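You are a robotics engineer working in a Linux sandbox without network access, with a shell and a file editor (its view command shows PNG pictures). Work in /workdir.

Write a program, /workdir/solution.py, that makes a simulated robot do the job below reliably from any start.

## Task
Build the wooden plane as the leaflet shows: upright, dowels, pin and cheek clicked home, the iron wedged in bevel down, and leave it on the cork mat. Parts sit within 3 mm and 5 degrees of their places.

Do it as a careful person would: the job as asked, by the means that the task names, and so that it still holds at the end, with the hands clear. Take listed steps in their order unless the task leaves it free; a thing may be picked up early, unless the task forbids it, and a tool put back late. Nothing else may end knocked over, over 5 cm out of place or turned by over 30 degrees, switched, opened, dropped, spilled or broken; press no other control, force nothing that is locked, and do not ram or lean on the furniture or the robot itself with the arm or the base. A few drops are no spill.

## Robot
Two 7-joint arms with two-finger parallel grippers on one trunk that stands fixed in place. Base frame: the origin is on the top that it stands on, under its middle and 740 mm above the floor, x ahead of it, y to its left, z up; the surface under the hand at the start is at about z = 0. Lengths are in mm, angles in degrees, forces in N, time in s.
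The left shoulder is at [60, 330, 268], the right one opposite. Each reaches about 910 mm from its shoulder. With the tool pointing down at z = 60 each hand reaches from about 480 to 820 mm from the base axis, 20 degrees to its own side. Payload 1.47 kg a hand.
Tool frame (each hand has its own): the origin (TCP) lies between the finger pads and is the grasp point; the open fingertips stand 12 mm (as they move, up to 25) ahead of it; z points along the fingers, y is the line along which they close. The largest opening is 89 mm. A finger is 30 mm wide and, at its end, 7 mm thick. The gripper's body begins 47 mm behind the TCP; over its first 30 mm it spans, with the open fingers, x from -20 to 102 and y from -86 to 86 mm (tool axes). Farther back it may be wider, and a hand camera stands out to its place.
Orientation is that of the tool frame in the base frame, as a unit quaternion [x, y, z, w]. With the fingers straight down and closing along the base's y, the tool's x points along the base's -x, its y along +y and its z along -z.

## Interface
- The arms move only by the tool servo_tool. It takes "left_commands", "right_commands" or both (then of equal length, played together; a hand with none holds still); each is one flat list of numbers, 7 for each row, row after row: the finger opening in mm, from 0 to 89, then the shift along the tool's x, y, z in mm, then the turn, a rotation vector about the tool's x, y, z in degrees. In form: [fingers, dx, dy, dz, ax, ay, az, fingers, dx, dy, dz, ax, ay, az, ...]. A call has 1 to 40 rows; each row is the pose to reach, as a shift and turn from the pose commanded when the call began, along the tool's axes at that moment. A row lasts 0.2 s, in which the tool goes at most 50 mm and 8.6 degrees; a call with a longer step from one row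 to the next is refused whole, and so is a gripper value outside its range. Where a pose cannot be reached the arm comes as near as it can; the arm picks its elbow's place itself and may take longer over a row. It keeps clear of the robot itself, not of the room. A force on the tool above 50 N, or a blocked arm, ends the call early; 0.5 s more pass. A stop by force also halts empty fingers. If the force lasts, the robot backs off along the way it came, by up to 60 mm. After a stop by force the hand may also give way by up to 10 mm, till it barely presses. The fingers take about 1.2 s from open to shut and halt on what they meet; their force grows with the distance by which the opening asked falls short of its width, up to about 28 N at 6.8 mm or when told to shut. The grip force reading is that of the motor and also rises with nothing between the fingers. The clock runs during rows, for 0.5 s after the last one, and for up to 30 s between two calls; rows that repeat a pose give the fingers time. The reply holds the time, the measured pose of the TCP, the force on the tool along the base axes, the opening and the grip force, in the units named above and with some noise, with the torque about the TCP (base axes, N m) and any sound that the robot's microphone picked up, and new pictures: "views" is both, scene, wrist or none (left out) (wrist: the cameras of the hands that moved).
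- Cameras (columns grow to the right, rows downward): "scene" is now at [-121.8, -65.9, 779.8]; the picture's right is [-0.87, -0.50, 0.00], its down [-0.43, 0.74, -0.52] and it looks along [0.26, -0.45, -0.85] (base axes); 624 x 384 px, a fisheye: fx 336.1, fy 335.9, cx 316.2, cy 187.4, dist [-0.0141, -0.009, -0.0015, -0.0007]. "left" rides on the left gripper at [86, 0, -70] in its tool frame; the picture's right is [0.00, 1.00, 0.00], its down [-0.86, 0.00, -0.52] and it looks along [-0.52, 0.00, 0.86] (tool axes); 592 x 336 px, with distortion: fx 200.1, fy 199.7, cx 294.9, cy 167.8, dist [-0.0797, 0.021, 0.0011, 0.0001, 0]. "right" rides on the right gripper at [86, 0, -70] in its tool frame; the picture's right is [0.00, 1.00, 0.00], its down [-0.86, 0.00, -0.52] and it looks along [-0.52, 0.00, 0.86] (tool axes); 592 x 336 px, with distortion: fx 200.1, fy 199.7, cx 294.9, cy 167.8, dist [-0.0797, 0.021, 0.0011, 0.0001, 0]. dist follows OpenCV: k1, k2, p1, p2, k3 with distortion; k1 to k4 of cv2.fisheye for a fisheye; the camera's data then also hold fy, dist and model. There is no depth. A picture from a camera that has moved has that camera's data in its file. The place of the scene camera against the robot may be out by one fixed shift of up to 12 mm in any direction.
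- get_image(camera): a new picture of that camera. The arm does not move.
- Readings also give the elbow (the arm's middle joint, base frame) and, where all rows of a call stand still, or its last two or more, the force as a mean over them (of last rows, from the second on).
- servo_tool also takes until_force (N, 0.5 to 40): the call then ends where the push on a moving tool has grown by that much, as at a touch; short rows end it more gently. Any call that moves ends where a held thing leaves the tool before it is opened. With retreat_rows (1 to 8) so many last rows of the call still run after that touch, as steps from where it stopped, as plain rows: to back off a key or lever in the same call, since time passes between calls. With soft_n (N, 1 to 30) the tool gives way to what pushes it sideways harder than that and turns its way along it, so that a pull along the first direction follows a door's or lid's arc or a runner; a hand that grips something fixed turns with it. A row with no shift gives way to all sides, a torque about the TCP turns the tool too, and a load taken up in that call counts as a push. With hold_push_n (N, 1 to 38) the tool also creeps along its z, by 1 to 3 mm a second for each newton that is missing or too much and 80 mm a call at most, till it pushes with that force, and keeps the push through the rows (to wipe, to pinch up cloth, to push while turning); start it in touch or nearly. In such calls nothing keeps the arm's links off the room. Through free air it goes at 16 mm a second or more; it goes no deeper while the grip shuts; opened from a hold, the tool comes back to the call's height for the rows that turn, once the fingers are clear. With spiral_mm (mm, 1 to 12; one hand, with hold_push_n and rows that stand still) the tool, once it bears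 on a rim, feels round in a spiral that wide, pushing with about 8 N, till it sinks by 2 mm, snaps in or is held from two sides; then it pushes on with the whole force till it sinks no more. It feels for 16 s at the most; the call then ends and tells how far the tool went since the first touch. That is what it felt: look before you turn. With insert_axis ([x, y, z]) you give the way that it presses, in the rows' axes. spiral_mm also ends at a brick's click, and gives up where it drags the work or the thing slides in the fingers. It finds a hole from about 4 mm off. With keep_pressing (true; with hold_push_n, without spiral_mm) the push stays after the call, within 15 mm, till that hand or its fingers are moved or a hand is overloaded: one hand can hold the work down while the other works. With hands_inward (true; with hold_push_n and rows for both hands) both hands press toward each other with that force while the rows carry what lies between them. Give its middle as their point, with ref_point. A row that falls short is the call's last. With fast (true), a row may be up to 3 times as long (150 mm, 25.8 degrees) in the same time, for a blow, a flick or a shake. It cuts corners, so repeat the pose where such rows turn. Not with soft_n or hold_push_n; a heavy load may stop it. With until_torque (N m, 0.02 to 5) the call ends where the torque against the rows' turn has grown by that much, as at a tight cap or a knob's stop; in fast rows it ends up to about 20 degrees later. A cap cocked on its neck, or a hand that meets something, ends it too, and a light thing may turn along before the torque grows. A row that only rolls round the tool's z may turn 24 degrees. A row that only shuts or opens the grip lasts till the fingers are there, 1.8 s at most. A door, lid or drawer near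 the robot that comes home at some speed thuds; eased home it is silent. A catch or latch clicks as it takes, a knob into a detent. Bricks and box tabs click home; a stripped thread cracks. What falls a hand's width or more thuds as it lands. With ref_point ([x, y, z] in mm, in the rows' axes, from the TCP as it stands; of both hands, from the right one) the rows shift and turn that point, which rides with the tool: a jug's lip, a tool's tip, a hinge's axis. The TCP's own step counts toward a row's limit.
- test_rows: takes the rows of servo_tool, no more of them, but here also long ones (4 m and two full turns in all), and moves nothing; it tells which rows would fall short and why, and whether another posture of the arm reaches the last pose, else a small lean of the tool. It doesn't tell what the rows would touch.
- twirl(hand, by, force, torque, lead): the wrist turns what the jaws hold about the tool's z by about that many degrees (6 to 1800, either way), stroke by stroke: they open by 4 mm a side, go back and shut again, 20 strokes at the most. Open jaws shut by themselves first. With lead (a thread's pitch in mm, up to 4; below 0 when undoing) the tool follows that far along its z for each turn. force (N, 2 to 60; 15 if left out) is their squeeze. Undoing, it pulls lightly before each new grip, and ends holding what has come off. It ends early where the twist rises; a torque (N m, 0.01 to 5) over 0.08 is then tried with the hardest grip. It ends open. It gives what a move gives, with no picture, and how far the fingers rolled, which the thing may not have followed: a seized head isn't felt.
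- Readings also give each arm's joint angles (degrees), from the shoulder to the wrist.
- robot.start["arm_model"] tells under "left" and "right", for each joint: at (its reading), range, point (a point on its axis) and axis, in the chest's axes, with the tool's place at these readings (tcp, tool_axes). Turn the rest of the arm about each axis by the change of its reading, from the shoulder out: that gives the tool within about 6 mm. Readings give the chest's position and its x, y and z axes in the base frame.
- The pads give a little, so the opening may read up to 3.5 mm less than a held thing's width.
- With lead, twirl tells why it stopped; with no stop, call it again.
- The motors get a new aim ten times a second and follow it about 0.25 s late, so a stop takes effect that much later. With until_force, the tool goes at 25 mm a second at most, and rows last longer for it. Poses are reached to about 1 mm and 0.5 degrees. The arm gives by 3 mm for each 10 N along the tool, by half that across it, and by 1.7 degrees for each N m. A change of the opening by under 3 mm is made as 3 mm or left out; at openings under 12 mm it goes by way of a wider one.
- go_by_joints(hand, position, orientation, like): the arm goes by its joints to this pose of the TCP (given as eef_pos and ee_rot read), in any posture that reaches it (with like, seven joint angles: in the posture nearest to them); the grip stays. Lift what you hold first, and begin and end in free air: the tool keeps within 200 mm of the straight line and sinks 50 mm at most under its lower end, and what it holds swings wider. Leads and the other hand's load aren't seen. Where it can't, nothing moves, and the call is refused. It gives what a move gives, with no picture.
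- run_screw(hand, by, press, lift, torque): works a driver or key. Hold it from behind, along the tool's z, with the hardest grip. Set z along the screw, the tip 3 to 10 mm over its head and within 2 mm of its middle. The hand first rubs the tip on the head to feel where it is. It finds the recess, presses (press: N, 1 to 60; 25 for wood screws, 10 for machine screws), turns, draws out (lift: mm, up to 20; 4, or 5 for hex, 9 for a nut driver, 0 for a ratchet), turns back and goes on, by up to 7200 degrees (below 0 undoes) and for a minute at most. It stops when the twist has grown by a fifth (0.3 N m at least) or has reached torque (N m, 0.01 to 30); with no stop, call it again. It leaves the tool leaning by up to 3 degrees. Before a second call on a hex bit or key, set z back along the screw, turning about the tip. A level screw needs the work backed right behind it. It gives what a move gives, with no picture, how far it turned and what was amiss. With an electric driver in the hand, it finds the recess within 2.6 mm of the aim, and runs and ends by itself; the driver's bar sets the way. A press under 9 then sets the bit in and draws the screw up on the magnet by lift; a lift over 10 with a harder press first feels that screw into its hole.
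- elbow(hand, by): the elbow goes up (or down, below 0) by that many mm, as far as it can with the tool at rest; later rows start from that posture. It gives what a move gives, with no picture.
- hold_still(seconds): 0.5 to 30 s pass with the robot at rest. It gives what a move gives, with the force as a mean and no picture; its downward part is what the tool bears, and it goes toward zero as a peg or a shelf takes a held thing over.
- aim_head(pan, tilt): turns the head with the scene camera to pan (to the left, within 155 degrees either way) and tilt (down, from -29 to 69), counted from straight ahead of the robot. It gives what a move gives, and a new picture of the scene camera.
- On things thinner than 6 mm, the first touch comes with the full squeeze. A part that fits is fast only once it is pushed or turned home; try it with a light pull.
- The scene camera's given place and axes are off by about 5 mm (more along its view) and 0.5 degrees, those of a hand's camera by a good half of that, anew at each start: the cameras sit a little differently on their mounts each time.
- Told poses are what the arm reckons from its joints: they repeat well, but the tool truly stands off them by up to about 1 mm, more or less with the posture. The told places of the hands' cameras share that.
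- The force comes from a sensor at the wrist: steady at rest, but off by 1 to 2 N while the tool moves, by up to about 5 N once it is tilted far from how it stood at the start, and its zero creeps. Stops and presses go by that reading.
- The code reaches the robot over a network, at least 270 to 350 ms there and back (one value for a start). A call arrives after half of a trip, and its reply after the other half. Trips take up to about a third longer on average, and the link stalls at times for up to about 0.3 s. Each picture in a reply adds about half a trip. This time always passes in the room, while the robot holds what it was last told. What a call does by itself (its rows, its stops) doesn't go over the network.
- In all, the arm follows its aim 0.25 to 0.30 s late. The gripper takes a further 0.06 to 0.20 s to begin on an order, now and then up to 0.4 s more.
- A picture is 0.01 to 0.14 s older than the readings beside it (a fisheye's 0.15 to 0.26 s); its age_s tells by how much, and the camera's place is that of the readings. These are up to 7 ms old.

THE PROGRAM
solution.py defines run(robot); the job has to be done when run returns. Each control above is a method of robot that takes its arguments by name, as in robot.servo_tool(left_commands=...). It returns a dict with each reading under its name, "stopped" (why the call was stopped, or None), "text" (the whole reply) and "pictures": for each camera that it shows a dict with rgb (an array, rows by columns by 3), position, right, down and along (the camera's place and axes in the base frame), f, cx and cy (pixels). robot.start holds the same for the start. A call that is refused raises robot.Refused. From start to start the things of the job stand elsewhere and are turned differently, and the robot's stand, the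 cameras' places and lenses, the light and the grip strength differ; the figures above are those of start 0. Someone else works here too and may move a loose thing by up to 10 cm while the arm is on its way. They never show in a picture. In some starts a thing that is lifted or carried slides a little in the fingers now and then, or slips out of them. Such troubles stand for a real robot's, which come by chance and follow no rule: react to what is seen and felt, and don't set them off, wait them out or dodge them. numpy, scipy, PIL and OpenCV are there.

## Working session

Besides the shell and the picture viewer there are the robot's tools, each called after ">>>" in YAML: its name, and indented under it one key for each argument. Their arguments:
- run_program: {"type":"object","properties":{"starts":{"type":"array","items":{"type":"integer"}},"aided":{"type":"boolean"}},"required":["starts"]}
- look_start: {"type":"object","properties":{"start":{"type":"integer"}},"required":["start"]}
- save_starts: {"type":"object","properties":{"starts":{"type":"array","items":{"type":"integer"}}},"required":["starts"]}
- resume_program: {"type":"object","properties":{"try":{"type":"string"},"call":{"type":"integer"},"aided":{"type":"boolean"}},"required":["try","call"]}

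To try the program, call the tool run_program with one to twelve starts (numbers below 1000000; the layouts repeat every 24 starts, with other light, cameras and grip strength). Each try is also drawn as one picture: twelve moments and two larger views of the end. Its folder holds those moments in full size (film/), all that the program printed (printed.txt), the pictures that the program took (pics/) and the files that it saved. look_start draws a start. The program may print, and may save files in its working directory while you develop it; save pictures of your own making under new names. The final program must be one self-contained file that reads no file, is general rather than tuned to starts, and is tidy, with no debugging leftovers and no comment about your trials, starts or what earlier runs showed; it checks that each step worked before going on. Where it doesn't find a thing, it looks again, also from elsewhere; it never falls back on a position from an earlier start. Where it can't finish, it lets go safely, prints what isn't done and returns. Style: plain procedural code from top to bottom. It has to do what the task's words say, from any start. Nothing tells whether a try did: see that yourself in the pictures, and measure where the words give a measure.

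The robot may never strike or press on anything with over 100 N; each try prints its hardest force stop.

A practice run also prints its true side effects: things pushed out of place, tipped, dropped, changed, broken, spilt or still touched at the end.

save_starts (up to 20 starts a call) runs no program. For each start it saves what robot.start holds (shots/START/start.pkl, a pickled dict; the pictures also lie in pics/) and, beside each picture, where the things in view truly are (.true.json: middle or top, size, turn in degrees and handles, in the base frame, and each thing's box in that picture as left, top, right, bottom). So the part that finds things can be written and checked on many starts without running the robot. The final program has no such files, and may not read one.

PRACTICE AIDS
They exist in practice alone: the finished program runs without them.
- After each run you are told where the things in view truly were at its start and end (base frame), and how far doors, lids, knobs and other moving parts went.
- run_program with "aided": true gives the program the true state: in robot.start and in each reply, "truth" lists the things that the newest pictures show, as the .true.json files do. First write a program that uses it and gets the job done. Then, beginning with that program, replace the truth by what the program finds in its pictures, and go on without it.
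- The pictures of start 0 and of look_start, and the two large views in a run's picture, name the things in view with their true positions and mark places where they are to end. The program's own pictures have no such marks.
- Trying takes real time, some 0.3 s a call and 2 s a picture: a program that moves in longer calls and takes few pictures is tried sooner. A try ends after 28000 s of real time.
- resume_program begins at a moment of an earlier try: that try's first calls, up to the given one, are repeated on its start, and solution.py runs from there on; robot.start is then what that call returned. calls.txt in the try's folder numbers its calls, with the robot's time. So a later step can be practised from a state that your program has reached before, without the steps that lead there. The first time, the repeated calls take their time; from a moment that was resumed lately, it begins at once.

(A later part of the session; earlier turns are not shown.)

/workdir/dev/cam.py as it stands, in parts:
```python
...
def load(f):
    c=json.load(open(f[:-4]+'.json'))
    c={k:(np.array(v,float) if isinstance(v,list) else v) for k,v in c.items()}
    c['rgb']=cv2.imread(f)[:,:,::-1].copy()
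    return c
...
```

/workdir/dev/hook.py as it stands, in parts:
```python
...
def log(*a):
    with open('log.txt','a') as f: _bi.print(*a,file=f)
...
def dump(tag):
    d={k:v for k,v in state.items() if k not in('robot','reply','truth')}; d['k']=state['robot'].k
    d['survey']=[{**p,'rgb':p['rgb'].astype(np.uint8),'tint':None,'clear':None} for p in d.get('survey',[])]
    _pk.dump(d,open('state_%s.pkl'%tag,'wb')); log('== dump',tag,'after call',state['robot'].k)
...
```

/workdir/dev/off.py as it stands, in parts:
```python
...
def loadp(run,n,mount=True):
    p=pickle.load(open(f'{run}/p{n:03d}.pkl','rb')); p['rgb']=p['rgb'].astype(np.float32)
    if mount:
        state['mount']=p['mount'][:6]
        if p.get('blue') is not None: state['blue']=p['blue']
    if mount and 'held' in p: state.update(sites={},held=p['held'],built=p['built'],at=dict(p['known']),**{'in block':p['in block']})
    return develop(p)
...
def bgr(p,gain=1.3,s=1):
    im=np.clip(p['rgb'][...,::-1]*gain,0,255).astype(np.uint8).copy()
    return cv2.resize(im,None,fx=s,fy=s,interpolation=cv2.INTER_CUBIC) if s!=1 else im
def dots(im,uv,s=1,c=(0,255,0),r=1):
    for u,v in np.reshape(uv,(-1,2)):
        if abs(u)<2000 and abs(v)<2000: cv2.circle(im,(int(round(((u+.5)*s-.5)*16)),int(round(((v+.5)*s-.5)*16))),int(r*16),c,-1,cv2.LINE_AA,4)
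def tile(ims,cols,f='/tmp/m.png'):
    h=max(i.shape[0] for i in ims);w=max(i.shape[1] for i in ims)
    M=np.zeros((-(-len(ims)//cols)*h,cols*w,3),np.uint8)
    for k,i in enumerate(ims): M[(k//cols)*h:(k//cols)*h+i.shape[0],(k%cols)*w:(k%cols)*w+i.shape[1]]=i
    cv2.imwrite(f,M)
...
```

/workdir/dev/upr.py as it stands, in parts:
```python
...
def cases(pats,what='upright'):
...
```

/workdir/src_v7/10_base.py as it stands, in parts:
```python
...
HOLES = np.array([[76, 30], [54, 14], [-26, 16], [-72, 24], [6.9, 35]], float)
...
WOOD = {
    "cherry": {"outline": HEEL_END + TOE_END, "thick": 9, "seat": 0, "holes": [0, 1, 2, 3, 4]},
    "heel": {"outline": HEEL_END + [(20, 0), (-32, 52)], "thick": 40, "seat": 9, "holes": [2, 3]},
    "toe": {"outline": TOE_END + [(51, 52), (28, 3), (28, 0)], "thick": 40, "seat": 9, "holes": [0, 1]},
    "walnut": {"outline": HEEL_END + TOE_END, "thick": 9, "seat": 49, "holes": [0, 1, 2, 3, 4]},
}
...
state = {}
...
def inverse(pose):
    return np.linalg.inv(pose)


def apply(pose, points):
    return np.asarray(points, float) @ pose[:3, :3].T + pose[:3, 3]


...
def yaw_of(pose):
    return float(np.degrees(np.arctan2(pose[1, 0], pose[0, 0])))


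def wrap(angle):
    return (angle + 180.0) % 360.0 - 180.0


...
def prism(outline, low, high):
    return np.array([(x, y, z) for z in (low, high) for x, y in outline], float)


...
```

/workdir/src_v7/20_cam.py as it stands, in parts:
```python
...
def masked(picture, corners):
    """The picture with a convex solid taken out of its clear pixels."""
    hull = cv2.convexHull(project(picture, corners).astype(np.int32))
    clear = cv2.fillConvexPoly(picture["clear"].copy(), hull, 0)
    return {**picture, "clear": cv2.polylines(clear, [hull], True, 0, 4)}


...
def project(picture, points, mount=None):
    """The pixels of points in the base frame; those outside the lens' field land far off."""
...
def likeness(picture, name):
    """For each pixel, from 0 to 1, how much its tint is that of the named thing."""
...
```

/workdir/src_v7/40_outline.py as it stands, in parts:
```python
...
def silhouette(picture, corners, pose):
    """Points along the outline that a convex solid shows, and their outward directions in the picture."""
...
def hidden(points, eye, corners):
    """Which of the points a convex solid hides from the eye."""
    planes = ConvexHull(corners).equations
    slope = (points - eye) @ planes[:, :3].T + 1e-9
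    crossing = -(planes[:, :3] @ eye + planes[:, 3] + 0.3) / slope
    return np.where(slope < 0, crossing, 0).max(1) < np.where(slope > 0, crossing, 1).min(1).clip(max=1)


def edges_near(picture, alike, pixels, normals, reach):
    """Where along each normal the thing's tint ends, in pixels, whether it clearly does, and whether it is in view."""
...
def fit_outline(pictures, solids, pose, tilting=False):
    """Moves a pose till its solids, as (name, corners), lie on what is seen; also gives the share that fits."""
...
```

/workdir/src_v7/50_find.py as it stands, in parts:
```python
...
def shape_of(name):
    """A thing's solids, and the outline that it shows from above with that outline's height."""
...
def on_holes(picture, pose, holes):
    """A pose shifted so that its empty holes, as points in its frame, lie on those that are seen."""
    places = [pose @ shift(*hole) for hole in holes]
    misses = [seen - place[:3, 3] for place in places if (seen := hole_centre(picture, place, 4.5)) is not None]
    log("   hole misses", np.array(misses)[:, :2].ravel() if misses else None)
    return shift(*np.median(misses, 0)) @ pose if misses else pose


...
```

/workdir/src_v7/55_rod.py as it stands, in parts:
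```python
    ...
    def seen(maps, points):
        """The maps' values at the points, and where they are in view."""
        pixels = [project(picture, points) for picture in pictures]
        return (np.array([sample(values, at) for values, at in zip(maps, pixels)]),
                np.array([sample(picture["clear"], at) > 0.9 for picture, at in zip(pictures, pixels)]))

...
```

```bash
cd /workdir; grep -E "STEP|SETBACK|DROPPED|tumbled|level|found|dump|DONE|survey|drag|CHECK" runs/057_start156/log.txt | cut -c1-170 | head -110
```

```text
==== STEP -1 raise the hands
==== STEP 0 look around
17 travel<survey<look_around  t50 [103.2, -83.1, 240.1] F [0.0, -0.5, -0.1] w 88.8 q 58 -59 16 159 17 70 -16  
   look 8 survey<look_around
19 travel<survey<look_around  t54 [237.4, -153.8, 239.8] F [-0.2, 0.0, -0.2] w 88.8 q 35 -57 7 160 7 67 -7  
   look 9 survey<look_around
21 travel<survey<look_around  t60 [236.6, -507.2, 239.9] F [-0.2, -0.1, -0.3] w 88.8 q -22 -60 -17 159 -18 70 16  
   look 10 survey<look_around
23 travel<survey<look_around  t65 [81.3, -578.7, 239.6] F [0.2, -0.4, -0.3] w 88.8 q -48 -65 -26 158 -28 75 27  
   look 11 survey<look_around
== dump 00 after call 24
==== STEP 1 lay out the cherry cheek
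   found cherry [ 173.46 -344.54    4.  ] -83.82 ERR [-0.69 -0.74] 0.2
==== SETBACK the fingers did not close on the part
== dump set01_0 after call 33
   found cherry [ 227.54 -316.88    4.  ] -72.83 ERR [-0.62 -0.2 ] 0.2
   found cherry [ 227.54 -317.33    4.  ] -72.93 ERR [-0.6  -0.69] 0.1
   found cherry [ 233.15 -331.82    4.  ] -90.05 ERR [-0.85 -0.84] -0.0
== dump 01 after call 60
==== STEP 2 click in the first dowel
   found block [ 236.94 -106.31    0.  ] -92.75 ERR [-0.06 -0.31] 0.3
   found body [ 233.04 -332.14    4.  ] -90.07 ERR [-0.96 -1.17] -0.1
== dump 02 after call 84
==== STEP 3 click in the second dowel
   found block [ 238.65 -106.4     0.  ] -92.85 ERR [ 1.65 -0.4 ] 0.1
   found body [ 233.59 -332.46    4.  ] -89.76 ERR [-0.42 -0.35] 0.2
== dump 03 after call 108
==== STEP 4 click in the third dowel
   found block [ 239.17 -106.82    0.  ] -92.67 ERR [ 1.17 -0.82] 0.3
   found body [ 233.84 -333.23    4.  ] -89.24 ERR [-0.17 -0.88] -0.2
== dump 04 after call 132
==== STEP 5 click in the fourth dowel
   found block [ 238.92 -106.82    0.  ] -92.79 ERR [ 0.92 -0.82] 0.2
   found body [ 234.53 -332.26    4.  ] -89.37 ERR [-0.47 -0.97] -0.4
== dump 05 after call 169
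==== STEP 6 click in the pin
   found block [ 238.29 -106.23    0.  ] -92.80 ERR [ 0.29 -0.23] 0.2
   found body [ 235.34 -330.48    4.  ] -90.12 ERR [-0.66 -0.53] -0.1
== dump 06 after call 198
==== STEP 7 fit the heel block
   found heel [ 136.05 -162.53    0.  ] -84.27 ERR [-0.83  0.38] -0.3
   found body [ 235.75 -331.95    4.  ] -89.85 ERR [-0.25  0.11] 0.1
   found heel [ 136.04 -162.63    0.  ] -84.30 ERR [-0.81  0.26] -0.3
   CHECK heel 1.00 0.89
== dump 07 after call 230
==== STEP 8 fit the toe block
   found toe [ -3.   -81.04   0.  ] -109.95 ERR [-0.55  0.28] 0.0
   found toe [ -2.96 -81.11   0.  ] -110.18 ERR [-0.77  0.2 ] -0.2
   found body [ 234.65 -331.08    4.  ] -89.84 ERR [-0.35 -0.  ] 0.2
267 travel<survey<search  t519 [103.4, -84.8, 239.4] F [-0.5, -0.4, 0.2] w 88.8 q 97 -60 -13 160 -14 69 13  
   look 41 survey<search
269 travel<survey<search  t522 [236.3, -154.6, 239.2] F [-0.8, 0.1, 0.4] w 88.8 q 75 -62 -22 159 -24 72 22  
   look 42 survey<search
271 travel<survey<search  t527 [269.2, -331.2, 239.0] F [-0.2, -0.2, 0.0] w 88.8 q 43 -80 -27 161 -32 88 35  
   look 43 survey<search
273 travel<survey<search  t531 [235.7, -508.0, 237.9] F [-0.2, -0.4, -0.1] w 88.8 q 17 -80 -38 155 -46 92 46  
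274 travel<survey<search  t532 [237.4, -506.6, 240.1] F [-0.6, -0.5, 0.2] w 88.8 q 17 -80 -38 155 -45 92 47  
   look 44 survey<search
276 travel<survey<search  t537 [82.3, -578.5, 239.9] F [-0.2, -0.5, 0.5] w 88.8 q -9 -90 -40 154 -52 104 55  
   look 45 survey<search
   found toe [ -3.03 -80.98   0.  ] -110.06 ERR [-0.69  0.33] -0.1
   found toe [ -2.93 -80.92   0.  ] -110.03 ERR [-0.57  0.39] -0.0
==== SETBACK the part has slid in the fingers
== dump set08_0 after call 298
      tumbled toe [  -1.42 -154.16   20.5 ] yaw -110 tilt 3 share 0.86 ERR [-1.35 -2.44] -0.3
      level [ -3.15 -83.13   0.  ] 0.82
   found toe [ -3.02 -82.94   0.  ] -110.01 ERR [-0.64 -0.63] -0.0
   found body [ 234.59 -330.95    4.  ] -89.83 ERR [-1.41  0.12] 0.2
339 travel<survey<search  t686 [103.4, -83.3, 240.0] F [-0.1, -0.3, 0.6] w 88.4 q 98 -59 -14 159 -15 69 14  
   look 55 survey<search
341 travel<survey<search  t689 [236.7, -152.7, 240.2] F [-0.4, 0.2, 0.4] w 88.4 q 75 -62 -23 158 -24 73 23  
   look 56 survey<search
343 travel<survey<search  t694 [270.2, -329.1, 239.8] F [0.1, 0.0, 0.3] w 88.4 q 44 -79 -27 161 -32 87 36  
   look 57 survey<search
345 travel<survey<search  t698 [237.1, -506.6, 240.3] F [-0.3, 0.1, 0.1] w 88.4 q 18 -80 -38 155 -46 93 47  
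   look 58 survey<search
347 travel<survey<search  t702 [83.0, -578.6, 240.0] F [-0.2, -0.1, 0.3] w 88.4 q -8 -91 -40 154 -52 104 56  
   look 59 survey<search
   found toe [ -3.11 -82.93   0.  ] -109.80 ERR [-0.47 -0.6 ] 0.2
   found toe [ -3.03 -82.7    0.  ] -110.02 ERR [-0.66 -0.38] -0.0
   CHECK toe 1.00 0.93
== dump 08 after call 407
==== STEP 9 put on the walnut cheek
   found walnut [  -5.35 -590.34    0.  ] -76.30 ERR [-1.09 -0.18] -0.3
   found body [ 234.2  -333.45    4.  ] -89.97 ERR [-0.8  -1.44] 0.0
   found walnut [  -5.25 -590.38    0.  ] -76.32 ERR [-0.98 -0.24] -0.3
   CHECK walnut 1.00 0.90
== dump 09 after call 437
==== STEP 10 click the walnut cheek home
== dump 10 after call 437
==== STEP 11 roll the body upright
   found body [ 234.58 -333.12    4.  ] -89.75 ERR [-0.42 -0.01] 0.2
   found body [ 234.77 -333.35    4.  ] -89.76 ERR [-0.23 -0.24] 0.2
== dump 11 after call 452
==== STEP 12 set the body square on the mat
   found upright [ 202.28 -333.45    4.  ] -90.06 ERR [-0.22 -0.48] -0.1
   found upright [ 250.47 -333.39    4.  ] -89.80 ERR [-1.03 -1.3 ] 0.2
== dump 12 after call 471
==== STEP 13 put in the iron
   found upright [ 250.27 -333.18    4.  ] -89.80 ERR [-1.23 -1.09] 0.2
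   found iron [ 224.94 -542.91   16.  ] -72.54 ERR [-0.06 -1.91] 0.5
   CHECK iron [ 0.83 -0.17  0.  ] 0.72
== dump 13 after call 499
==== STEP 14 drive in the wedge
   found upright [ 250.13 -334.1     4.  ] -89.54 ERR [-1.37 -1.9 ] 0.5
   found wedge [ 157.72 -562.92   16.  ] -72.58 ERR [-1.28 -0.92] 0.4
   CHECK wedge [ 3.88 -0.3  -0.  ] 0.77
== dump 14 after call 538
==== DONE
```

```bash
cd /workdir; sed -n '/STEP 8/,/STEP 9/p' runs/057_start166/log.txt | grep -E "STEP|SETBACK|DROPPED|tumbled|level|found|dump|DONE|feed |WATCH|CHECK|seat" | cut -c1-270 | head -70
```

```text
==== STEP 8 fit the toe block
   found toe [ -5.38 -41.03   0.  ] -90.63 ERR [-0.06  0.19] 0.4
   found body [ 235.26 -331.57    4.  ] -89.06 ERR [-0.74  2.85] -0.1
   found toe [ -5.57 -41.19   0.  ] -90.41 ERR [-0.02  0.13] 0.6
   WATCH toe block [262.0, -393.0, 100.0] rel [  0.2   4.  -23.9] yaw -89 tilt 0 z [80.0, 120.0]
   feed [0. 0. 0.] depth -0.3
   feed [1.4 0.  0. ] depth -0.1
   feed [0.7  1.21 0.  ] depth -0.3
   feed [-0.7   1.21  0.  ] depth -0.2
   feed [-1.4  0.   0. ] depth 0.0
   feed [-0.7  -1.21  0.  ] depth 0.3
   feed [ 0.7  -1.21  0.  ] depth 0.1
   feed [2.7 0.  0. ] depth -0.2
   feed [2.34 1.35 0.  ] depth -0.2
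   feed [1.35 2.34 0.  ] depth -0.1
   feed [0.  2.7 0. ] depth -0.4
   feed [-1.35  2.34  0.  ] depth 0.0
   feed [-2.34  1.35  0.  ] depth -0.3
   feed [-2.7  0.   0. ] depth -0.2
   feed [-2.34 -1.35  0.  ] depth -0.3
   feed [-1.35 -2.34  0.  ] depth -0.1
   feed [-0.  -2.7  0. ] depth 0.2
   feed [ 1.35 -2.34  0.  ] depth -0.2
   feed [ 2.34 -1.35  0.  ] depth -0.1
==== SETBACK the part did not find its way in
== dump set08_0 after call 258
      tumbled toe [  53.53 -137.29   59.7 ] yaw 16 tilt 160 share 0.78 ERR [ 35.13 -41.22] 107.9
      tumbled toe [  19.61 -105.73   20.98] yaw -90 tilt 4 share 0.87 ERR [-0.2  -2.19] 0.7
      level [ -5.77 -38.68   0.  ] 0.75
      tumbled toe [ 172.39 -116.15   19.3 ] yaw 0 tilt 4 share 0.80 ERR [-1.14 -2.83] 0.2
      level [ 107.12 -141.1     0.  ] 0.81
   found toe [ 106.98 -141.29    0.  ] 0.59 ERR [-0.79  0.34] 0.6
   found body [ 236.18 -334.12    4.  ] -88.85 ERR [0.17 1.4 ] 0.2
   found toe [ 107.   -141.25    0.  ] 0.66 ERR [-0.8   0.45] 0.7
   WATCH toe block [264.0, -395.0, 100.0] rel [ -0.3  11.5 -26.6] yaw -89 tilt 0 z [80.0, 120.0]
   feed [0. 0. 0.] depth 4.0
   seat 0.2
   CHECK toe 1.00 0.94
   WATCH 
== dump 08 after call 332
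==== STEP 9 put on the walnut cheek
```

```bash
cd /workdir; cat > dev/bodyerr.py <<'E'
import glob,re,sys,numpy as np,collections
R=collections.defaultdict(list)
for f in sum((sorted(glob.glob('runs/%s_*/log.txt'%p)) for p in sys.argv[1:]),[]):
    t=open(f).read()
    for part in t.split('==== STEP ')[1:]:
        k=int(part.split()[0]); first=part.split('==== SETBACK')[0]
        m=re.findall(r'found (?:body|upright) .*ERR \[\s*(\S+)\s+(\S+?)\s*\] (\S+)',first)
        n=len(set(re.findall(r'feed \[(.*?)\]',first)))
        if m and n: R[k].append((*map(float,m[-1]),n,f.split('/')[1]))
for k in sorted(R):
    a=np.array([r[:4] for r in R[k]])
    print(k,len(a),'mean',a[:,:3].mean(0).round(2),'sd',a[:,:3].std(0).round(2),'max',np.abs(a[:,:3]-a[:,:3].mean(0)).max(0).round(2),'pecks',np.bincount(a[:,3].astype(int))[1:], [(r[4][4:],r[0],r[1],r[3]) for r in R[k] if r[3]>7])
E
python dev/bodyerr.py 054 055 057
```

```text
2 36 mean [-0.05  0.03 -0.02] sd [0.64 0.7  0.38] max [1.27 2.33 0.88] pecks [34  1  0  1] []
3 36 mean [-0.16  0.03 -0.11] sd [0.63 0.78 0.4 ] max [1.28 1.85 0.81] pecks [33  2  1] []
4 36 mean [-0.19 -0.09  0.1 ] sd [0.62 0.71 0.35] max [1.28 1.75 0.7 ] pecks [34  0  0  1  1] []
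5 36 mean [-0.19 -0.37 -0.16] sd [0.78 0.67 0.35] max [1.81 1.81 0.86] pecks [32  1  0  0  0  1  2] []
6 36 mean [-0.28 -0.05 -0.12] sd [0.54 0.66 0.43] max [1.31 1.27 0.82] pecks [34  0  1  0  0  1] []
7 31 mean [-0.12  0.26 -0.12] sd [0.66 0.76 0.38] max [1.46 1.59 0.72] pecks [29  1  0  0  0  1] []
8 34 mean [-0.05  0.67 -0.19] sd [0.6  1.14 0.45] max [1.27 2.85 0.81] pecks [27  0  0  0  1  2  0  0  0  0  0  0  0  0  1  0  2  0  1] [('start142', -0.39, 3.52, 17), ('start150', 1.21, 1.86, 15), ('start160', -0.64, 2.76, 17), ('start166', -0.74, 2.85, 19)]
9 35 mean [-0.   -0.28 -0.15] sd [0.62 0.72 0.46] max [1.44 1.43 0.95] pecks [25  1  3  4  2] []
13 31 mean [ 0.12 -0.35 -0.03] sd [0.61 0.52 0.35] max [1.49 1.23 0.77] pecks [28  1  2] []
14 35 mean [ 0.18 -1.33 -0.12] sd [0.74 0.55 0.48] max [1.91 1.14 1.02] pecks [25  2  8] []
```

```bash
cd /workdir; cat dev/lib0.py | head -40; cat dev/upr.py | head -50; for r in 057_start166 057_start160 054_start142 055_start150; do sed -n '/STEP 8/,/STEP 9/p' runs/$r/log.txt | grep -B4 -m1 "found body" | grep -E "look|spot|found" | cut -c1-120; done
```

```text
import numpy as np, cv2, pickle
from scipy.spatial.transform import Rotation as Rot

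def pose_of(r, hand):
    return np.array(r[hand+'_eef_pos'],float), Rot.from_quat(r[hand+'_ee_rot'])

def down(yaw=0, pitch=0, roll=0):
    return Rot.from_euler('z',yaw,degrees=True)*Rot.from_euler('y',-pitch,degrees=True)*Rot.from_euler('x',roll,degrees=True)*Rot.from_quat([0,1,0,0])

class S: pass
def rows_to(r, hand, p, R, grip, step=40, turn=7):
    p0,R0=pose_of(r,hand)
    d=R0.inv().apply(np.array(p,float)-p0); v=(R0.inv()*R).as_rotvec(degrees=True)
    n=int(max(1,np.ceil(np.linalg.norm(d)/step),np.ceil(np.linalg.norm(v)/turn)))
    return [[grip,*(d*k/n),*(v*k/n)] for k in range(1,n+1)]
def go(robot, hand, p, R, grip=89, views='none', **kw):
    rows=rows_to(S.r,hand,p,R,grip)
    while len(rows)>39:
        S.r=robot.servo_tool(**{hand+'_commands':[float(x) for w in rows[:30] for x in w]})
        rows=rows_to(S.r,hand,p,R,grip)
    rows.append(rows[-1])
    S.r=robot.servo_tool(**{hand+'_commands':[float(x) for w in rows for x in w]},views=views,**kw)
    print(hand,np.round(p),'->',S.r[hand+'_eef_pos'],S.r[hand+'_joint angles'],S.r['stopped'], 'err',np.round((pose_of(S.r,hand)[1].inv()*R).magnitude()*57.3,1))
    return S.r

def fk(hand,q):
    m=S.model[hand]
    R=np.eye(3); t=np.zeros(3); pts=[];axs=[]
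    chest=np.array([0,0,268.])
    for p,a,q0,qq in zip(m['point'],m['axis'],m['at'],q):
        p=np.array(p);a=np.array(a)/np.linalg.norm(a)
        pts.append(R@p+t+chest);axs.append(R@a)
        Rj=Rot.from_rotvec(a*np.radians(qq-q0)).as_matrix()
        t=t+R@(p-Rj@p); R=R@Rj
    return R@np.array(m['tcp'])+t+chest, Rot.from_matrix(R@np.array(m['tool_axes']).T), np.array(pts), np.array(axs)
def ik(hand,p,R,q3=0,flip=False):
    sg=1 if hand=='right' else -1
    w=np.array(p,float)-R.apply([0,0,247])-[60,-330*sg,268]
    az=np.degrees(np.arctan2(w[1],w[0]))
    q=np.array([sg*az,0,q3,130,160*flip,-20 if flip else 50,0.])
exec(open('/workdir/dev/off.py').read())
import re,os
if os.path.exists('/tmp/patch.py'): exec(open('/tmp/patch.py').read())
def cases(pats,what='upright'):
    out=[]
    for f in sum((sorted(glob.glob('runs/%s_*/log.txt'%p)) for p in pats),[]):
        n=None; step=None
        for l in open(f):
            if l.startswith('==== STEP'): step=int(l.split()[2])
            m=re.match(r'   look (\d+)',l)
            if m: n=int(m.group(1))
            m=re.match(r'   spot %s \[(.*)\] (\S+) share (\S+)'%what,l)
            if m: out.append((f[:-8],n,step,flat(*np.array(m.group(1).split(),float),float(m.group(2))),float(m.group(3))))
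    return out
if __name__=='__main__':
    C=[c for c in cases(['043','05[23]']) if (c[0][-11:],c[2]) in (('043_start28',14),('052_start11',14),('053_start16',13),('053_start21',14))]
    ims=[];seen=set()
    for d,n,step,pose,sh in C:
        if d in seen: continue
        seen.add(d); p=loadp(d,n); solids=shape_of('upright')[0]; im=bgr(p,1.4,2)
        eye=apply(inverse(pose),p['told'][:3,3])
        for name,corners in solids:
            pts,nor=silhouette(p,corners,pose); shown=~np.any([hidden(pts,eye,o) for _,o in solids],axis=0); px=project(p,apply(pose,pts))
            off,good,clear=edges_near(p,likeness(p,name),px,nor,2)
            dots(im,px[shown&clear&good&(abs(off)<1)],2,(0,255,0),1.5); dots(im,px[shown&clear&good&(abs(off)>=1)],2,(0,255,255),1.5); dots(im,px[shown&clear&~good],2,(255,0,255),1.5)
        ims.append(im[:560,330:850]); print(d,n,sh)
    tile(ims,4)
   look 35 search<locate
   spot body [ 235.26 -331.57    4.  ] -89.06 share 0.66
   found body [ 235.26 -331.57    4.  ] -89.06 ERR [-0.74  2.85] -0.1
   look 35 search<locate
   spot body [ 230.36 -327.57    4.  ] -89.27 share 0.59
   found body [ 230.36 -327.57    4.  ] -89.27 ERR [-0.64  2.76] -0.3
   look 35 search<locate
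   spot body [ 237.61 -328.18    4.  ] -90.67 share 0.63
   found body [ 237.61 -328.18    4.  ] -90.67 ERR [-0.39  3.52] -0.7
   look 35 search<locate
   spot body [ 241.22 -329.67    4.  ] -91.03 share 0.68
   found body [ 241.22 -329.67    4.  ] -91.03 ERR [1.21 1.86] -1.0
```

```bash
cd /workdir; cat dev/off.py; rm -f /tmp/patch.py; cat > /tmp/v.py <<'E'
__name__='x'
exec(open('/workdir/dev/upr.py').read())
C=[c for c in cases(['054','055','057'],'body') if c[2]==8 and c[0][-3:] in('166','160','142','150')]
ims=[];seen=set()
for d,n,step,pose,sh in C:
    if d in seen: continue
    seen.add(d); p=loadp(d,n); solids=shape_of('body')[0]; im=bgr(p,1.4,3)
    eye=apply(inverse(pose),p['told'][:3,3])
    for name,corners in solids:
        pts,nor=silhouette(p,corners,pose); shown=~np.any([hidden(pts,eye,o) for _,o in solids],axis=0); px=project(p,apply(pose,pts))
        off,good,clear=edges_near(p,likeness(p,name),px,nor,2)
        dots(im,px[shown&clear&good&(abs(off)<1)],3,(0,255,0),1.5); dots(im,px[shown&clear&good&(abs(off)>=1)],3,(0,255,255),1.5); dots(im,px[shown&clear&~good],3,(255,0,255),1.5)
    ims.append(im[:750,550:1250]); print(d,n,sh)
tile(ims,2)
E
python /tmp/v.py
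```

```text
import glob,pickle,sys,numpy as np,cv2
for f in sorted(glob.glob('/workdir/src/[0-8]*.py')): exec(compile(open(f).read(),f,'exec'))
np.set_printoptions(precision=2,suppress=True,linewidth=170)
state['model']=pickle.load(open('/workdir/shots/0/start.pkl','rb'))['arm_model']['right']; state['chest']=np.array([0,0,268.]); state['mount']=np.zeros(6)
def loadp(run,n,mount=True):
    p=pickle.load(open(f'{run}/p{n:03d}.pkl','rb')); p['rgb']=p['rgb'].astype(np.float32)
    if mount:
        state['mount']=p['mount'][:6]
        if p.get('blue') is not None: state['blue']=p['blue']
    if mount and 'held' in p: state.update(sites={},held=p['held'],built=p['built'],at=dict(p['known']),**{'in block':p['in block']})
    return develop(p)
def truth(start):
    import json
    T={}
    for c in ('scene','right','left'):
        for t in json.load(open(f'/workdir/shots/{start%24}/pics/000_{c}.true.json'))['things']: T[t['name']]=t
    return T
def bgr(p,gain=1.3,s=1):
    im=np.clip(p['rgb'][...,::-1]*gain,0,255).astype(np.uint8).copy()
    return cv2.resize(im,None,fx=s,fy=s,interpolation=cv2.INTER_CUBIC) if s!=1 else im
def dots(im,uv,s=1,c=(0,255,0),r=1):
    for u,v in np.reshape(uv,(-1,2)):
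        if abs(u)<2000 and abs(v)<2000: cv2.circle(im,(int(round(((u+.5)*s-.5)*16)),int(round(((v+.5)*s-.5)*16))),int(r*16),c,-1,cv2.LINE_AA,4)
def tile(ims,cols,f='/tmp/m.png'):
    h=max(i.shape[0] for i in ims);w=max(i.shape[1] for i in ims)
    M=np.zeros((-(-len(ims)//cols)*h,cols*w,3),np.uint8)
    for k,i in enumerate(ims): M[(k//cols)*h:(k//cols)*h+i.shape[0],(k%cols)*w:(k%cols)*w+i.shape[1]]=i
    cv2.imwrite(f,M)
def hand_points(width):
    h=width/2
    pts=[(x,s*y,z) for s in(-1,1) for x,y,z in ((18,h+8,22),(-18,h+8,22),(20,h+42,-47),(-20,h+42,-47),(20,h+42,-77),(-20,h+42,-77),(102,25,-47),(105,25,-100),(38,55,-50),(-38,55,-50),(38,55,-130),(-38,55,-130))]
    pts+=[(46*np.cos(a),46*np.sin(a),z) for a in np.radians(np.arange(0,360,30)) for z in(-150,-220,-295)]
    return np.array(pts)
def leaf_clear(t,P):
    L=inverse(flat(t['centre'][0],t['centre'][1],0,t['yaw'])); q=apply(L,P)
    face=(np.abs(q[:,1])-96.5+0.364*q[:,2])*0.94; end=np.abs(q[:,0])-210
    return np.min(np.where((face>0)&(end>0),np.hypot(face,end),np.maximum(face,end)))
def tp(t,c=(0,0)): return flat(t['centre'][0],t['centre'][1],0,t['yaw'])@shift(-c[0],-c[1],0)
def log(*a): print(*a)
state.update(at={},held=None,opening=89,**{'clear height':72,'in block':set()})
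def loadf(run,n,width=89):
    import json
    j=json.load(open(f'{run}/pics/{n:03d}_right.json')); rgb=cv2.imread(f'{run}/pics/{n:03d}_right.png')[...,::-1].astype(np.float32)
    told=shift(*j['position']); told[:3,:3]=np.array([j['right'],j['down'],j['along']]).T
    c=shift(*CAMERA); c[:3,:3]=np.array([[0,1,0],[-0.857,0,-0.515],[-0.515,0,0.857]]).T
    return develop({'rgb':np.ascontiguousarray(rgb),'told':told,'tool':told@inverse(c),'lens':np.array([j['f'],j['fy'],j['cx'],j['cy']]),'dist':np.array(j['dist'],float),'width':width})
def calibf(run,ns):
    S=[]
    for n in ns:
        p=loadf(run,n); f=find_wood(p,'cherry',np.array([165,-330.]),220,MAT_TOP,2.5)
        if f: ch=f[0]; S+=[(p,h,project(p,q)) for h,q in f[1]]
    print(fit_mount(S,ch),state['mount'])
runs/054_start142 35 0.63
runs/055_start150 35 0.68
runs/057_start160 35 0.59
runs/057_start166 35 0.66
```

View /tmp/m.png

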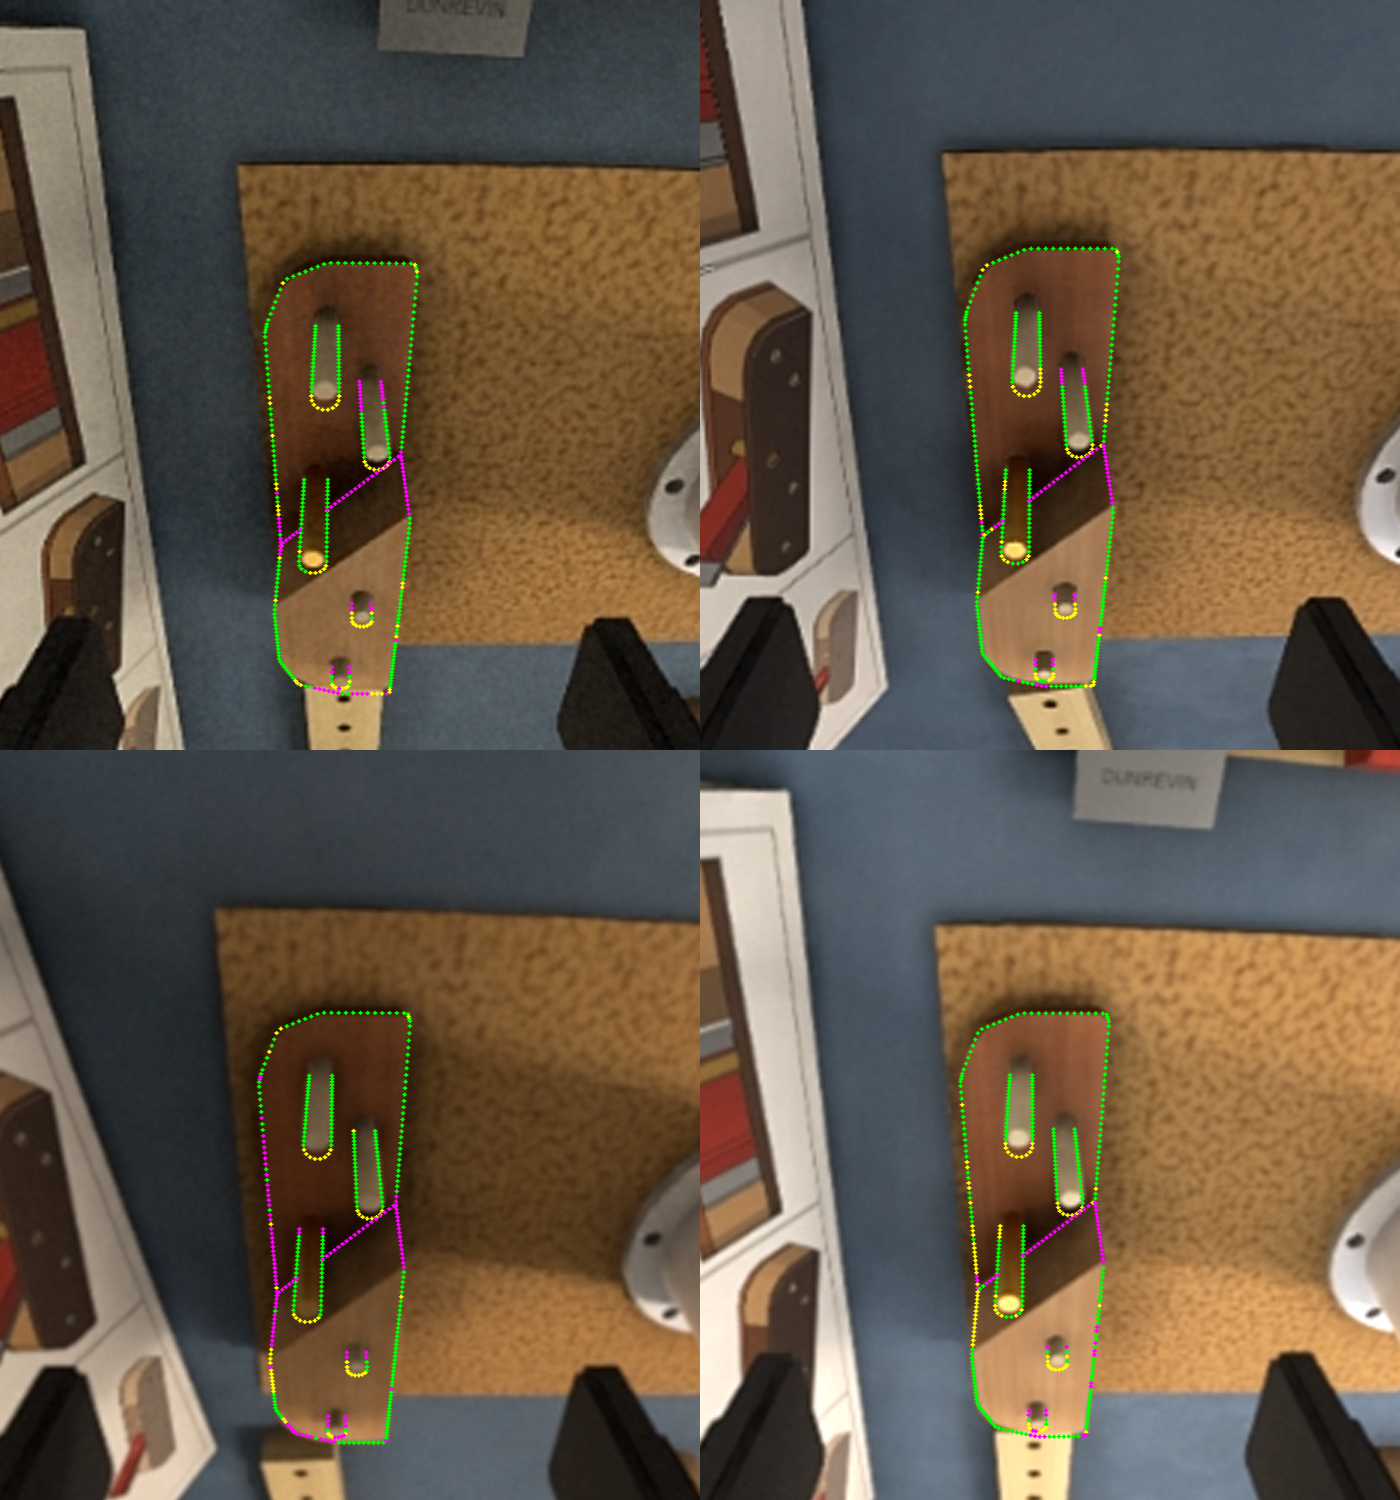

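```bash
cd /workdir; cat > dev/bodyfit.py <<'E'
__name__='x'
exec(open('/workdir/dev/upr.py').read())
import collections
from multiprocessing import Pool
C=cases(['054','055','057'],'body')
def chamfer(c,k=1.3):
    lo,hi=c[:16].copy(),c[16:].copy(); m=hi.mean(0); r=np.linalg.norm(hi[0]-m)
    return np.vstack([lo,hi-[0,0,k],m+(hi-m)*(r-k)/r])
def variants(solids):
    thin=[('cherry',prism(WOOD['cherry']['outline'],8.5,9))]
    ch=[(n,chamfer(c) if n in('dowel','pin') else c) for n,c in solids]
    return {'now':solids,'thin':thin+solids[1:],'cham':ch,'thin+cham':thin+ch[1:]}
def one(c):
    d,n,step,pose,sh=c
    p=loadp(d,n); solids=shape_of('body')[0]
    if state['held']: p=masked(p,apply(p['tool'],state['held']['corners']))
    t=[t for t in p['truth'] or [] if t['name']=='cherry plane cheek']
    if not t or t[0]['tilt']>2: return None
    t=t[0]; out={}
    for k,s in variants(solids).items():
        q,f=fit_outline([p],s,pose)
        out[k]=[*(apply(q,[0,26,0])-t['centre'])[:2],wrap(yaw_of(q)-t['yaw']),f]
    out['best']=max(out['now'],out['thin'],key=lambda r:r[3])
    return d,step,out
with Pool(8) as P: R=[r for r in P.map(one,C) if r]
pickle.dump(R,open('/tmp/bodyfit.pkl','wb'))
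for step in sorted({r[1] for r in R}):
    print('step',step)
    for k in R[0][2]:
        a=np.array([r[2][k] for r in R if r[1]==step])
        print('   %-10s'%k,len(a),'mean',a.mean(0),'sd',a[:,:3].std(0),'max',np.abs(a[:,:3]).max(0))
E
nproc; time python dev/bodyfit.py
```

```text
2Traceback (most recent call last):
  File "/workdir/dev/bodyfit.py", line 25, in <module>
    with Pool(8) as P: R=[r for r in P.map(one,C) if r]
                                     ~~~~~^^^^^^^
    return self._map_async(func, iterable, mapstar, chunksize).get()
           ~~~~~~~~~~~~~~~~~~~~~~~~~~~~~~~~~~~~~~~~~~~~~~~~~~~~~~~^^
    raise self._value
    put(task)
    ~~~^^^^^^
    self._send_bytes(_ForkingPickler.dumps(obj))
                     ~~~~~~~~~~~~~~~~~~~~~^^^^^
    cls(buf, protocol).dump(obj)
    ~~~~~~~~~~~~~~~~~~~~~~~^^^^^
_pickle.PicklingError: Can't pickle <function one at 0x7fbe6c9b5e40>: import of module 'x' failed

real	0m0.457s
user	0m0.554s
sys	0m0.092s
```

```bash
cd /workdir; sed -i 's/^import collections/__name__="__main__"/; s/Pool(8)/Pool(2)/' dev/bodyfit.py; export OMP_NUM_THREADS=1 OPENBLAS_NUM_THREADS=1; time python dev/bodyfit.py
```

```text
step 2
   now        36 mean [-0.02  2.38 -0.02  0.9 ] sd [0.66 1.52 0.39] max [1.31 4.98 0.91]
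   thin       36 mean [-0.02  2.38 -0.02  0.9 ] sd [0.66 1.52 0.39] max [1.31 4.98 0.91]
   cham       36 mean [-0.02  2.38 -0.02  0.9 ] sd [0.66 1.52 0.39] max [1.31 4.98 0.91]
   thin+cham  36 mean [-0.02  2.38 -0.02  0.9 ] sd [0.66 1.52 0.39] max [1.31 4.98 0.91]
   best       36 mean [-0.02  2.38 -0.02  0.9 ] sd [0.66 1.52 0.39] max [1.31 4.98 0.91]
step 3
   now        38 mean [-0.03  0.48 -0.12  0.84] sd [0.66 0.83 0.39] max [1.27 1.68 0.83]
   thin       38 mean [-0.03  0.48 -0.12  0.84] sd [0.66 0.83 0.39] max [1.27 1.68 0.83]
   cham       38 mean [-0.03  0.48 -0.12  0.84] sd [0.66 0.83 0.39] max [1.27 1.68 0.83]
   thin+cham  38 mean [-0.03  0.48 -0.12  0.84] sd [0.66 0.83 0.39] max [1.27 1.68 0.83]
   best       38 mean [-0.03  0.48 -0.12  0.84] sd [0.66 0.83 0.39] max [1.27 1.68 0.83]
step 4
   now        36 mean [ 0.03 -0.54  0.1   0.79] sd [0.65 0.7  0.35] max [1.38 2.12 0.67]
   thin       36 mean [0.01 1.02 0.11 0.78] sd [0.64 0.82 0.35] max [1.35 2.53 0.72]
   cham       36 mean [ 0.03 -0.53  0.1   0.79] sd [0.65 0.7  0.35] max [1.38 2.12 0.67]
   thin+cham  36 mean [0.01 1.02 0.11 0.78] sd [0.64 0.81 0.35] max [1.35 2.51 0.72]
   best       36 mean [ 0.02 -0.02  0.11  0.8 ] sd [0.65 1.04 0.35] max [1.38 2.53 0.68]
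step 5
   now        36 mean [-0.16 -2.   -0.14  0.76] sd [0.76 1.83 0.35] max [1.91 4.88 0.77]
   thin       36 mean [-0.13  1.49 -0.09  0.7 ] sd [0.73 1.82 0.37] max [1.8  6.02 0.83]
   cham       36 mean [-0.16 -2.   -0.15  0.76] sd [0.76 1.82 0.35] max [1.91 4.88 0.79]
   thin+cham  36 mean [-0.13  1.51 -0.09  0.7 ] sd [0.73 1.8  0.37] max [1.79 6.03 0.84]
   best       36 mean [-0.16 -2.   -0.14  0.76] sd [0.76 1.83 0.35] max [1.91 4.88 0.77]
step 6
   now        36 mean [-0.03  0.18 -0.12  0.87] sd [0.55 0.59 0.43] max [1.37 1.16 0.8 ]
   thin       36 mean [-0.04  0.1  -0.11  0.8 ] sd [0.55 0.59 0.43] max [1.38 1.12 0.78]
   cham       36 mean [-0.07 -0.08 -0.07  0.87] sd [0.56 0.61 0.43] max [1.41 1.29 0.76]
   thin+cham  36 mean [-0.09 -0.16 -0.06  0.8 ] sd [0.56 0.62 0.43] max [1.42 1.41 0.75]
   best       36 mean [-0.03  0.18 -0.12  0.87] sd [0.55 0.59 0.43] max [1.37 1.16 0.8 ]
step 7
   now        42 mean [-0.11  0.38 -0.1   0.78] sd [0.61 0.7  0.4 ] max [1.58 1.8  0.7 ]
   thin       42 mean [-0.1   0.91 -0.1   0.69] sd [0.62 1.07 0.4 ] max [1.58 3.75 0.71]
   cham       42 mean [-0.13 -0.49 -0.09  0.79] sd [0.61 0.73 0.39] max [1.59 1.99 0.68]
   thin+cham  42 mean [-0.13 -0.37 -0.09  0.7 ] sd [0.61 0.83 0.4 ] max [1.59 2.34 0.7 ]
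   best       42 mean [-0.11  0.38 -0.1   0.78] sd [0.61 0.7  0.4 ] max [1.58 1.8  0.7 ]
step 8
   now        40 mean [-0.    0.55 -0.16  0.7 ] sd [0.69 1.06 0.42] max [1.51 3.52 1.03]
   thin       40 mean [-0.   -0.18 -0.14  0.67] sd [0.68 0.7  0.43] max [1.48 1.72 1.01]
   cham       40 mean [-0.    0.67 -0.16  0.73] sd [0.68 0.83 0.42] max [1.49 3.43 1.02]
   thin+cham  40 mean [-0.    0.14 -0.14  0.69] sd [0.68 0.68 0.43] max [1.47 1.39 1.  ]
   best       40 mean [-0.    0.48 -0.16  0.7 ] sd [0.69 1.07 0.42] max [1.51 3.52 1.03]
step 9
   now        36 mean [-0.02 -0.32 -0.14  0.68] sd [0.62 0.76 0.45] max [1.42 1.95 0.94]
   thin       36 mean [-0.02 -0.31 -0.14  0.67] sd [0.62 0.77 0.45] max [1.41 1.95 0.93]
   cham       36 mean [-0.02 -0.2  -0.14  0.69] sd [0.62 0.77 0.44] max [1.41 1.83 0.93]
   thin+cham  36 mean [-0.02 -0.18 -0.14  0.68] sd [0.62 0.77 0.44] max [1.41 1.83 0.92]
   best       36 mean [-0.02 -0.32 -0.14  0.68] sd [0.62 0.77 0.45] max [1.41 1.95 0.93]
step 11
   now        76 mean [ 0.13  0.21 -0.17  0.83] sd [0.65 2.5  0.51] max [ 2.6  20.94  1.27]
   thin       76 mean [ 0.13  0.21 -0.17  0.83] sd [0.65 2.5  0.51] max [ 2.6  20.94  1.27]
   cham       76 mean [ 0.12  0.37 -0.17  0.85] sd [0.65 2.49 0.51] max [ 2.6  20.94  1.24]
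   thin+cham  76 mean [ 0.12  0.37 -0.17  0.85] sd [0.65 2.49 0.51] max [ 2.6  20.94  1.24]
   best       76 mean [ 0.13  0.21 -0.17  0.83] sd [0.65 2.5  0.51] max [ 2.6  20.94  1.27]
real	1m15.470s
user	2m23.404s
sys	0m1.838s
```

```bash
cd /workdir; cat > /tmp/v.py <<'E'
__name__='x'
exec(open('/workdir/dev/upr.py').read())
R=pickle.load(open('/tmp/bodyfit.pkl','rb'))
bad=[r[0] for r in sorted([r for r in R if r[1]==2],key=lambda r:-r[2]['now'][1])]
C=[c for c in cases(['054','055','057'],'body') if c[2]==2 and c[0] in bad[:3]+bad[-1:]]
ims=[]
for d,n,step,pose,sh in C:
    p=loadp(d,n); solids=shape_of('body')[0]; im=bgr(p,1.6,4)
    good_pose=on_holes(p,pose,[(*h,9) for h in HOLES])
    print(d,apply(inverse(good_pose),p['told'][:3,3]))
    for q,col in((pose,(255,0,255)),(good_pose,(0,255,0))):
        pts,nor=silhouette(p,solids[0][1],q); dots(im,project(p,apply(q,pts)),4,col,1.2)
    ims.append(im[100:900,850:1550])
tile(ims,2)
E
python /tmp/v.py
```

```text
   hole misses [-0.16 -4.73 -0.02 -4.75  0.04 -4.74 -0.05 -4.66 -0.19 -4.48]
runs/054_start133 [ 10.38  28.89 223.6 ]
   hole misses [-0.07 -4.21  0.07 -4.11  0.04 -4.23 -0.07 -4.23 -0.24 -3.85]
runs/057_start157 [ 11.15  29.84 224.3 ]
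   hole misses [ 0.01  0.08  0.05  0.07  0.03 -0.05 -0.03 -0.01 -0.05  0.17]
runs/057_start161 [ 10.98  28.6  222.9 ]
   hole misses [-0.01 -4.18 -0.06 -4.12 -0.03 -4.07  0.01 -3.86 -0.16 -4.11]
runs/057_start162 [ 10.99  29.92 222.8 ]
```

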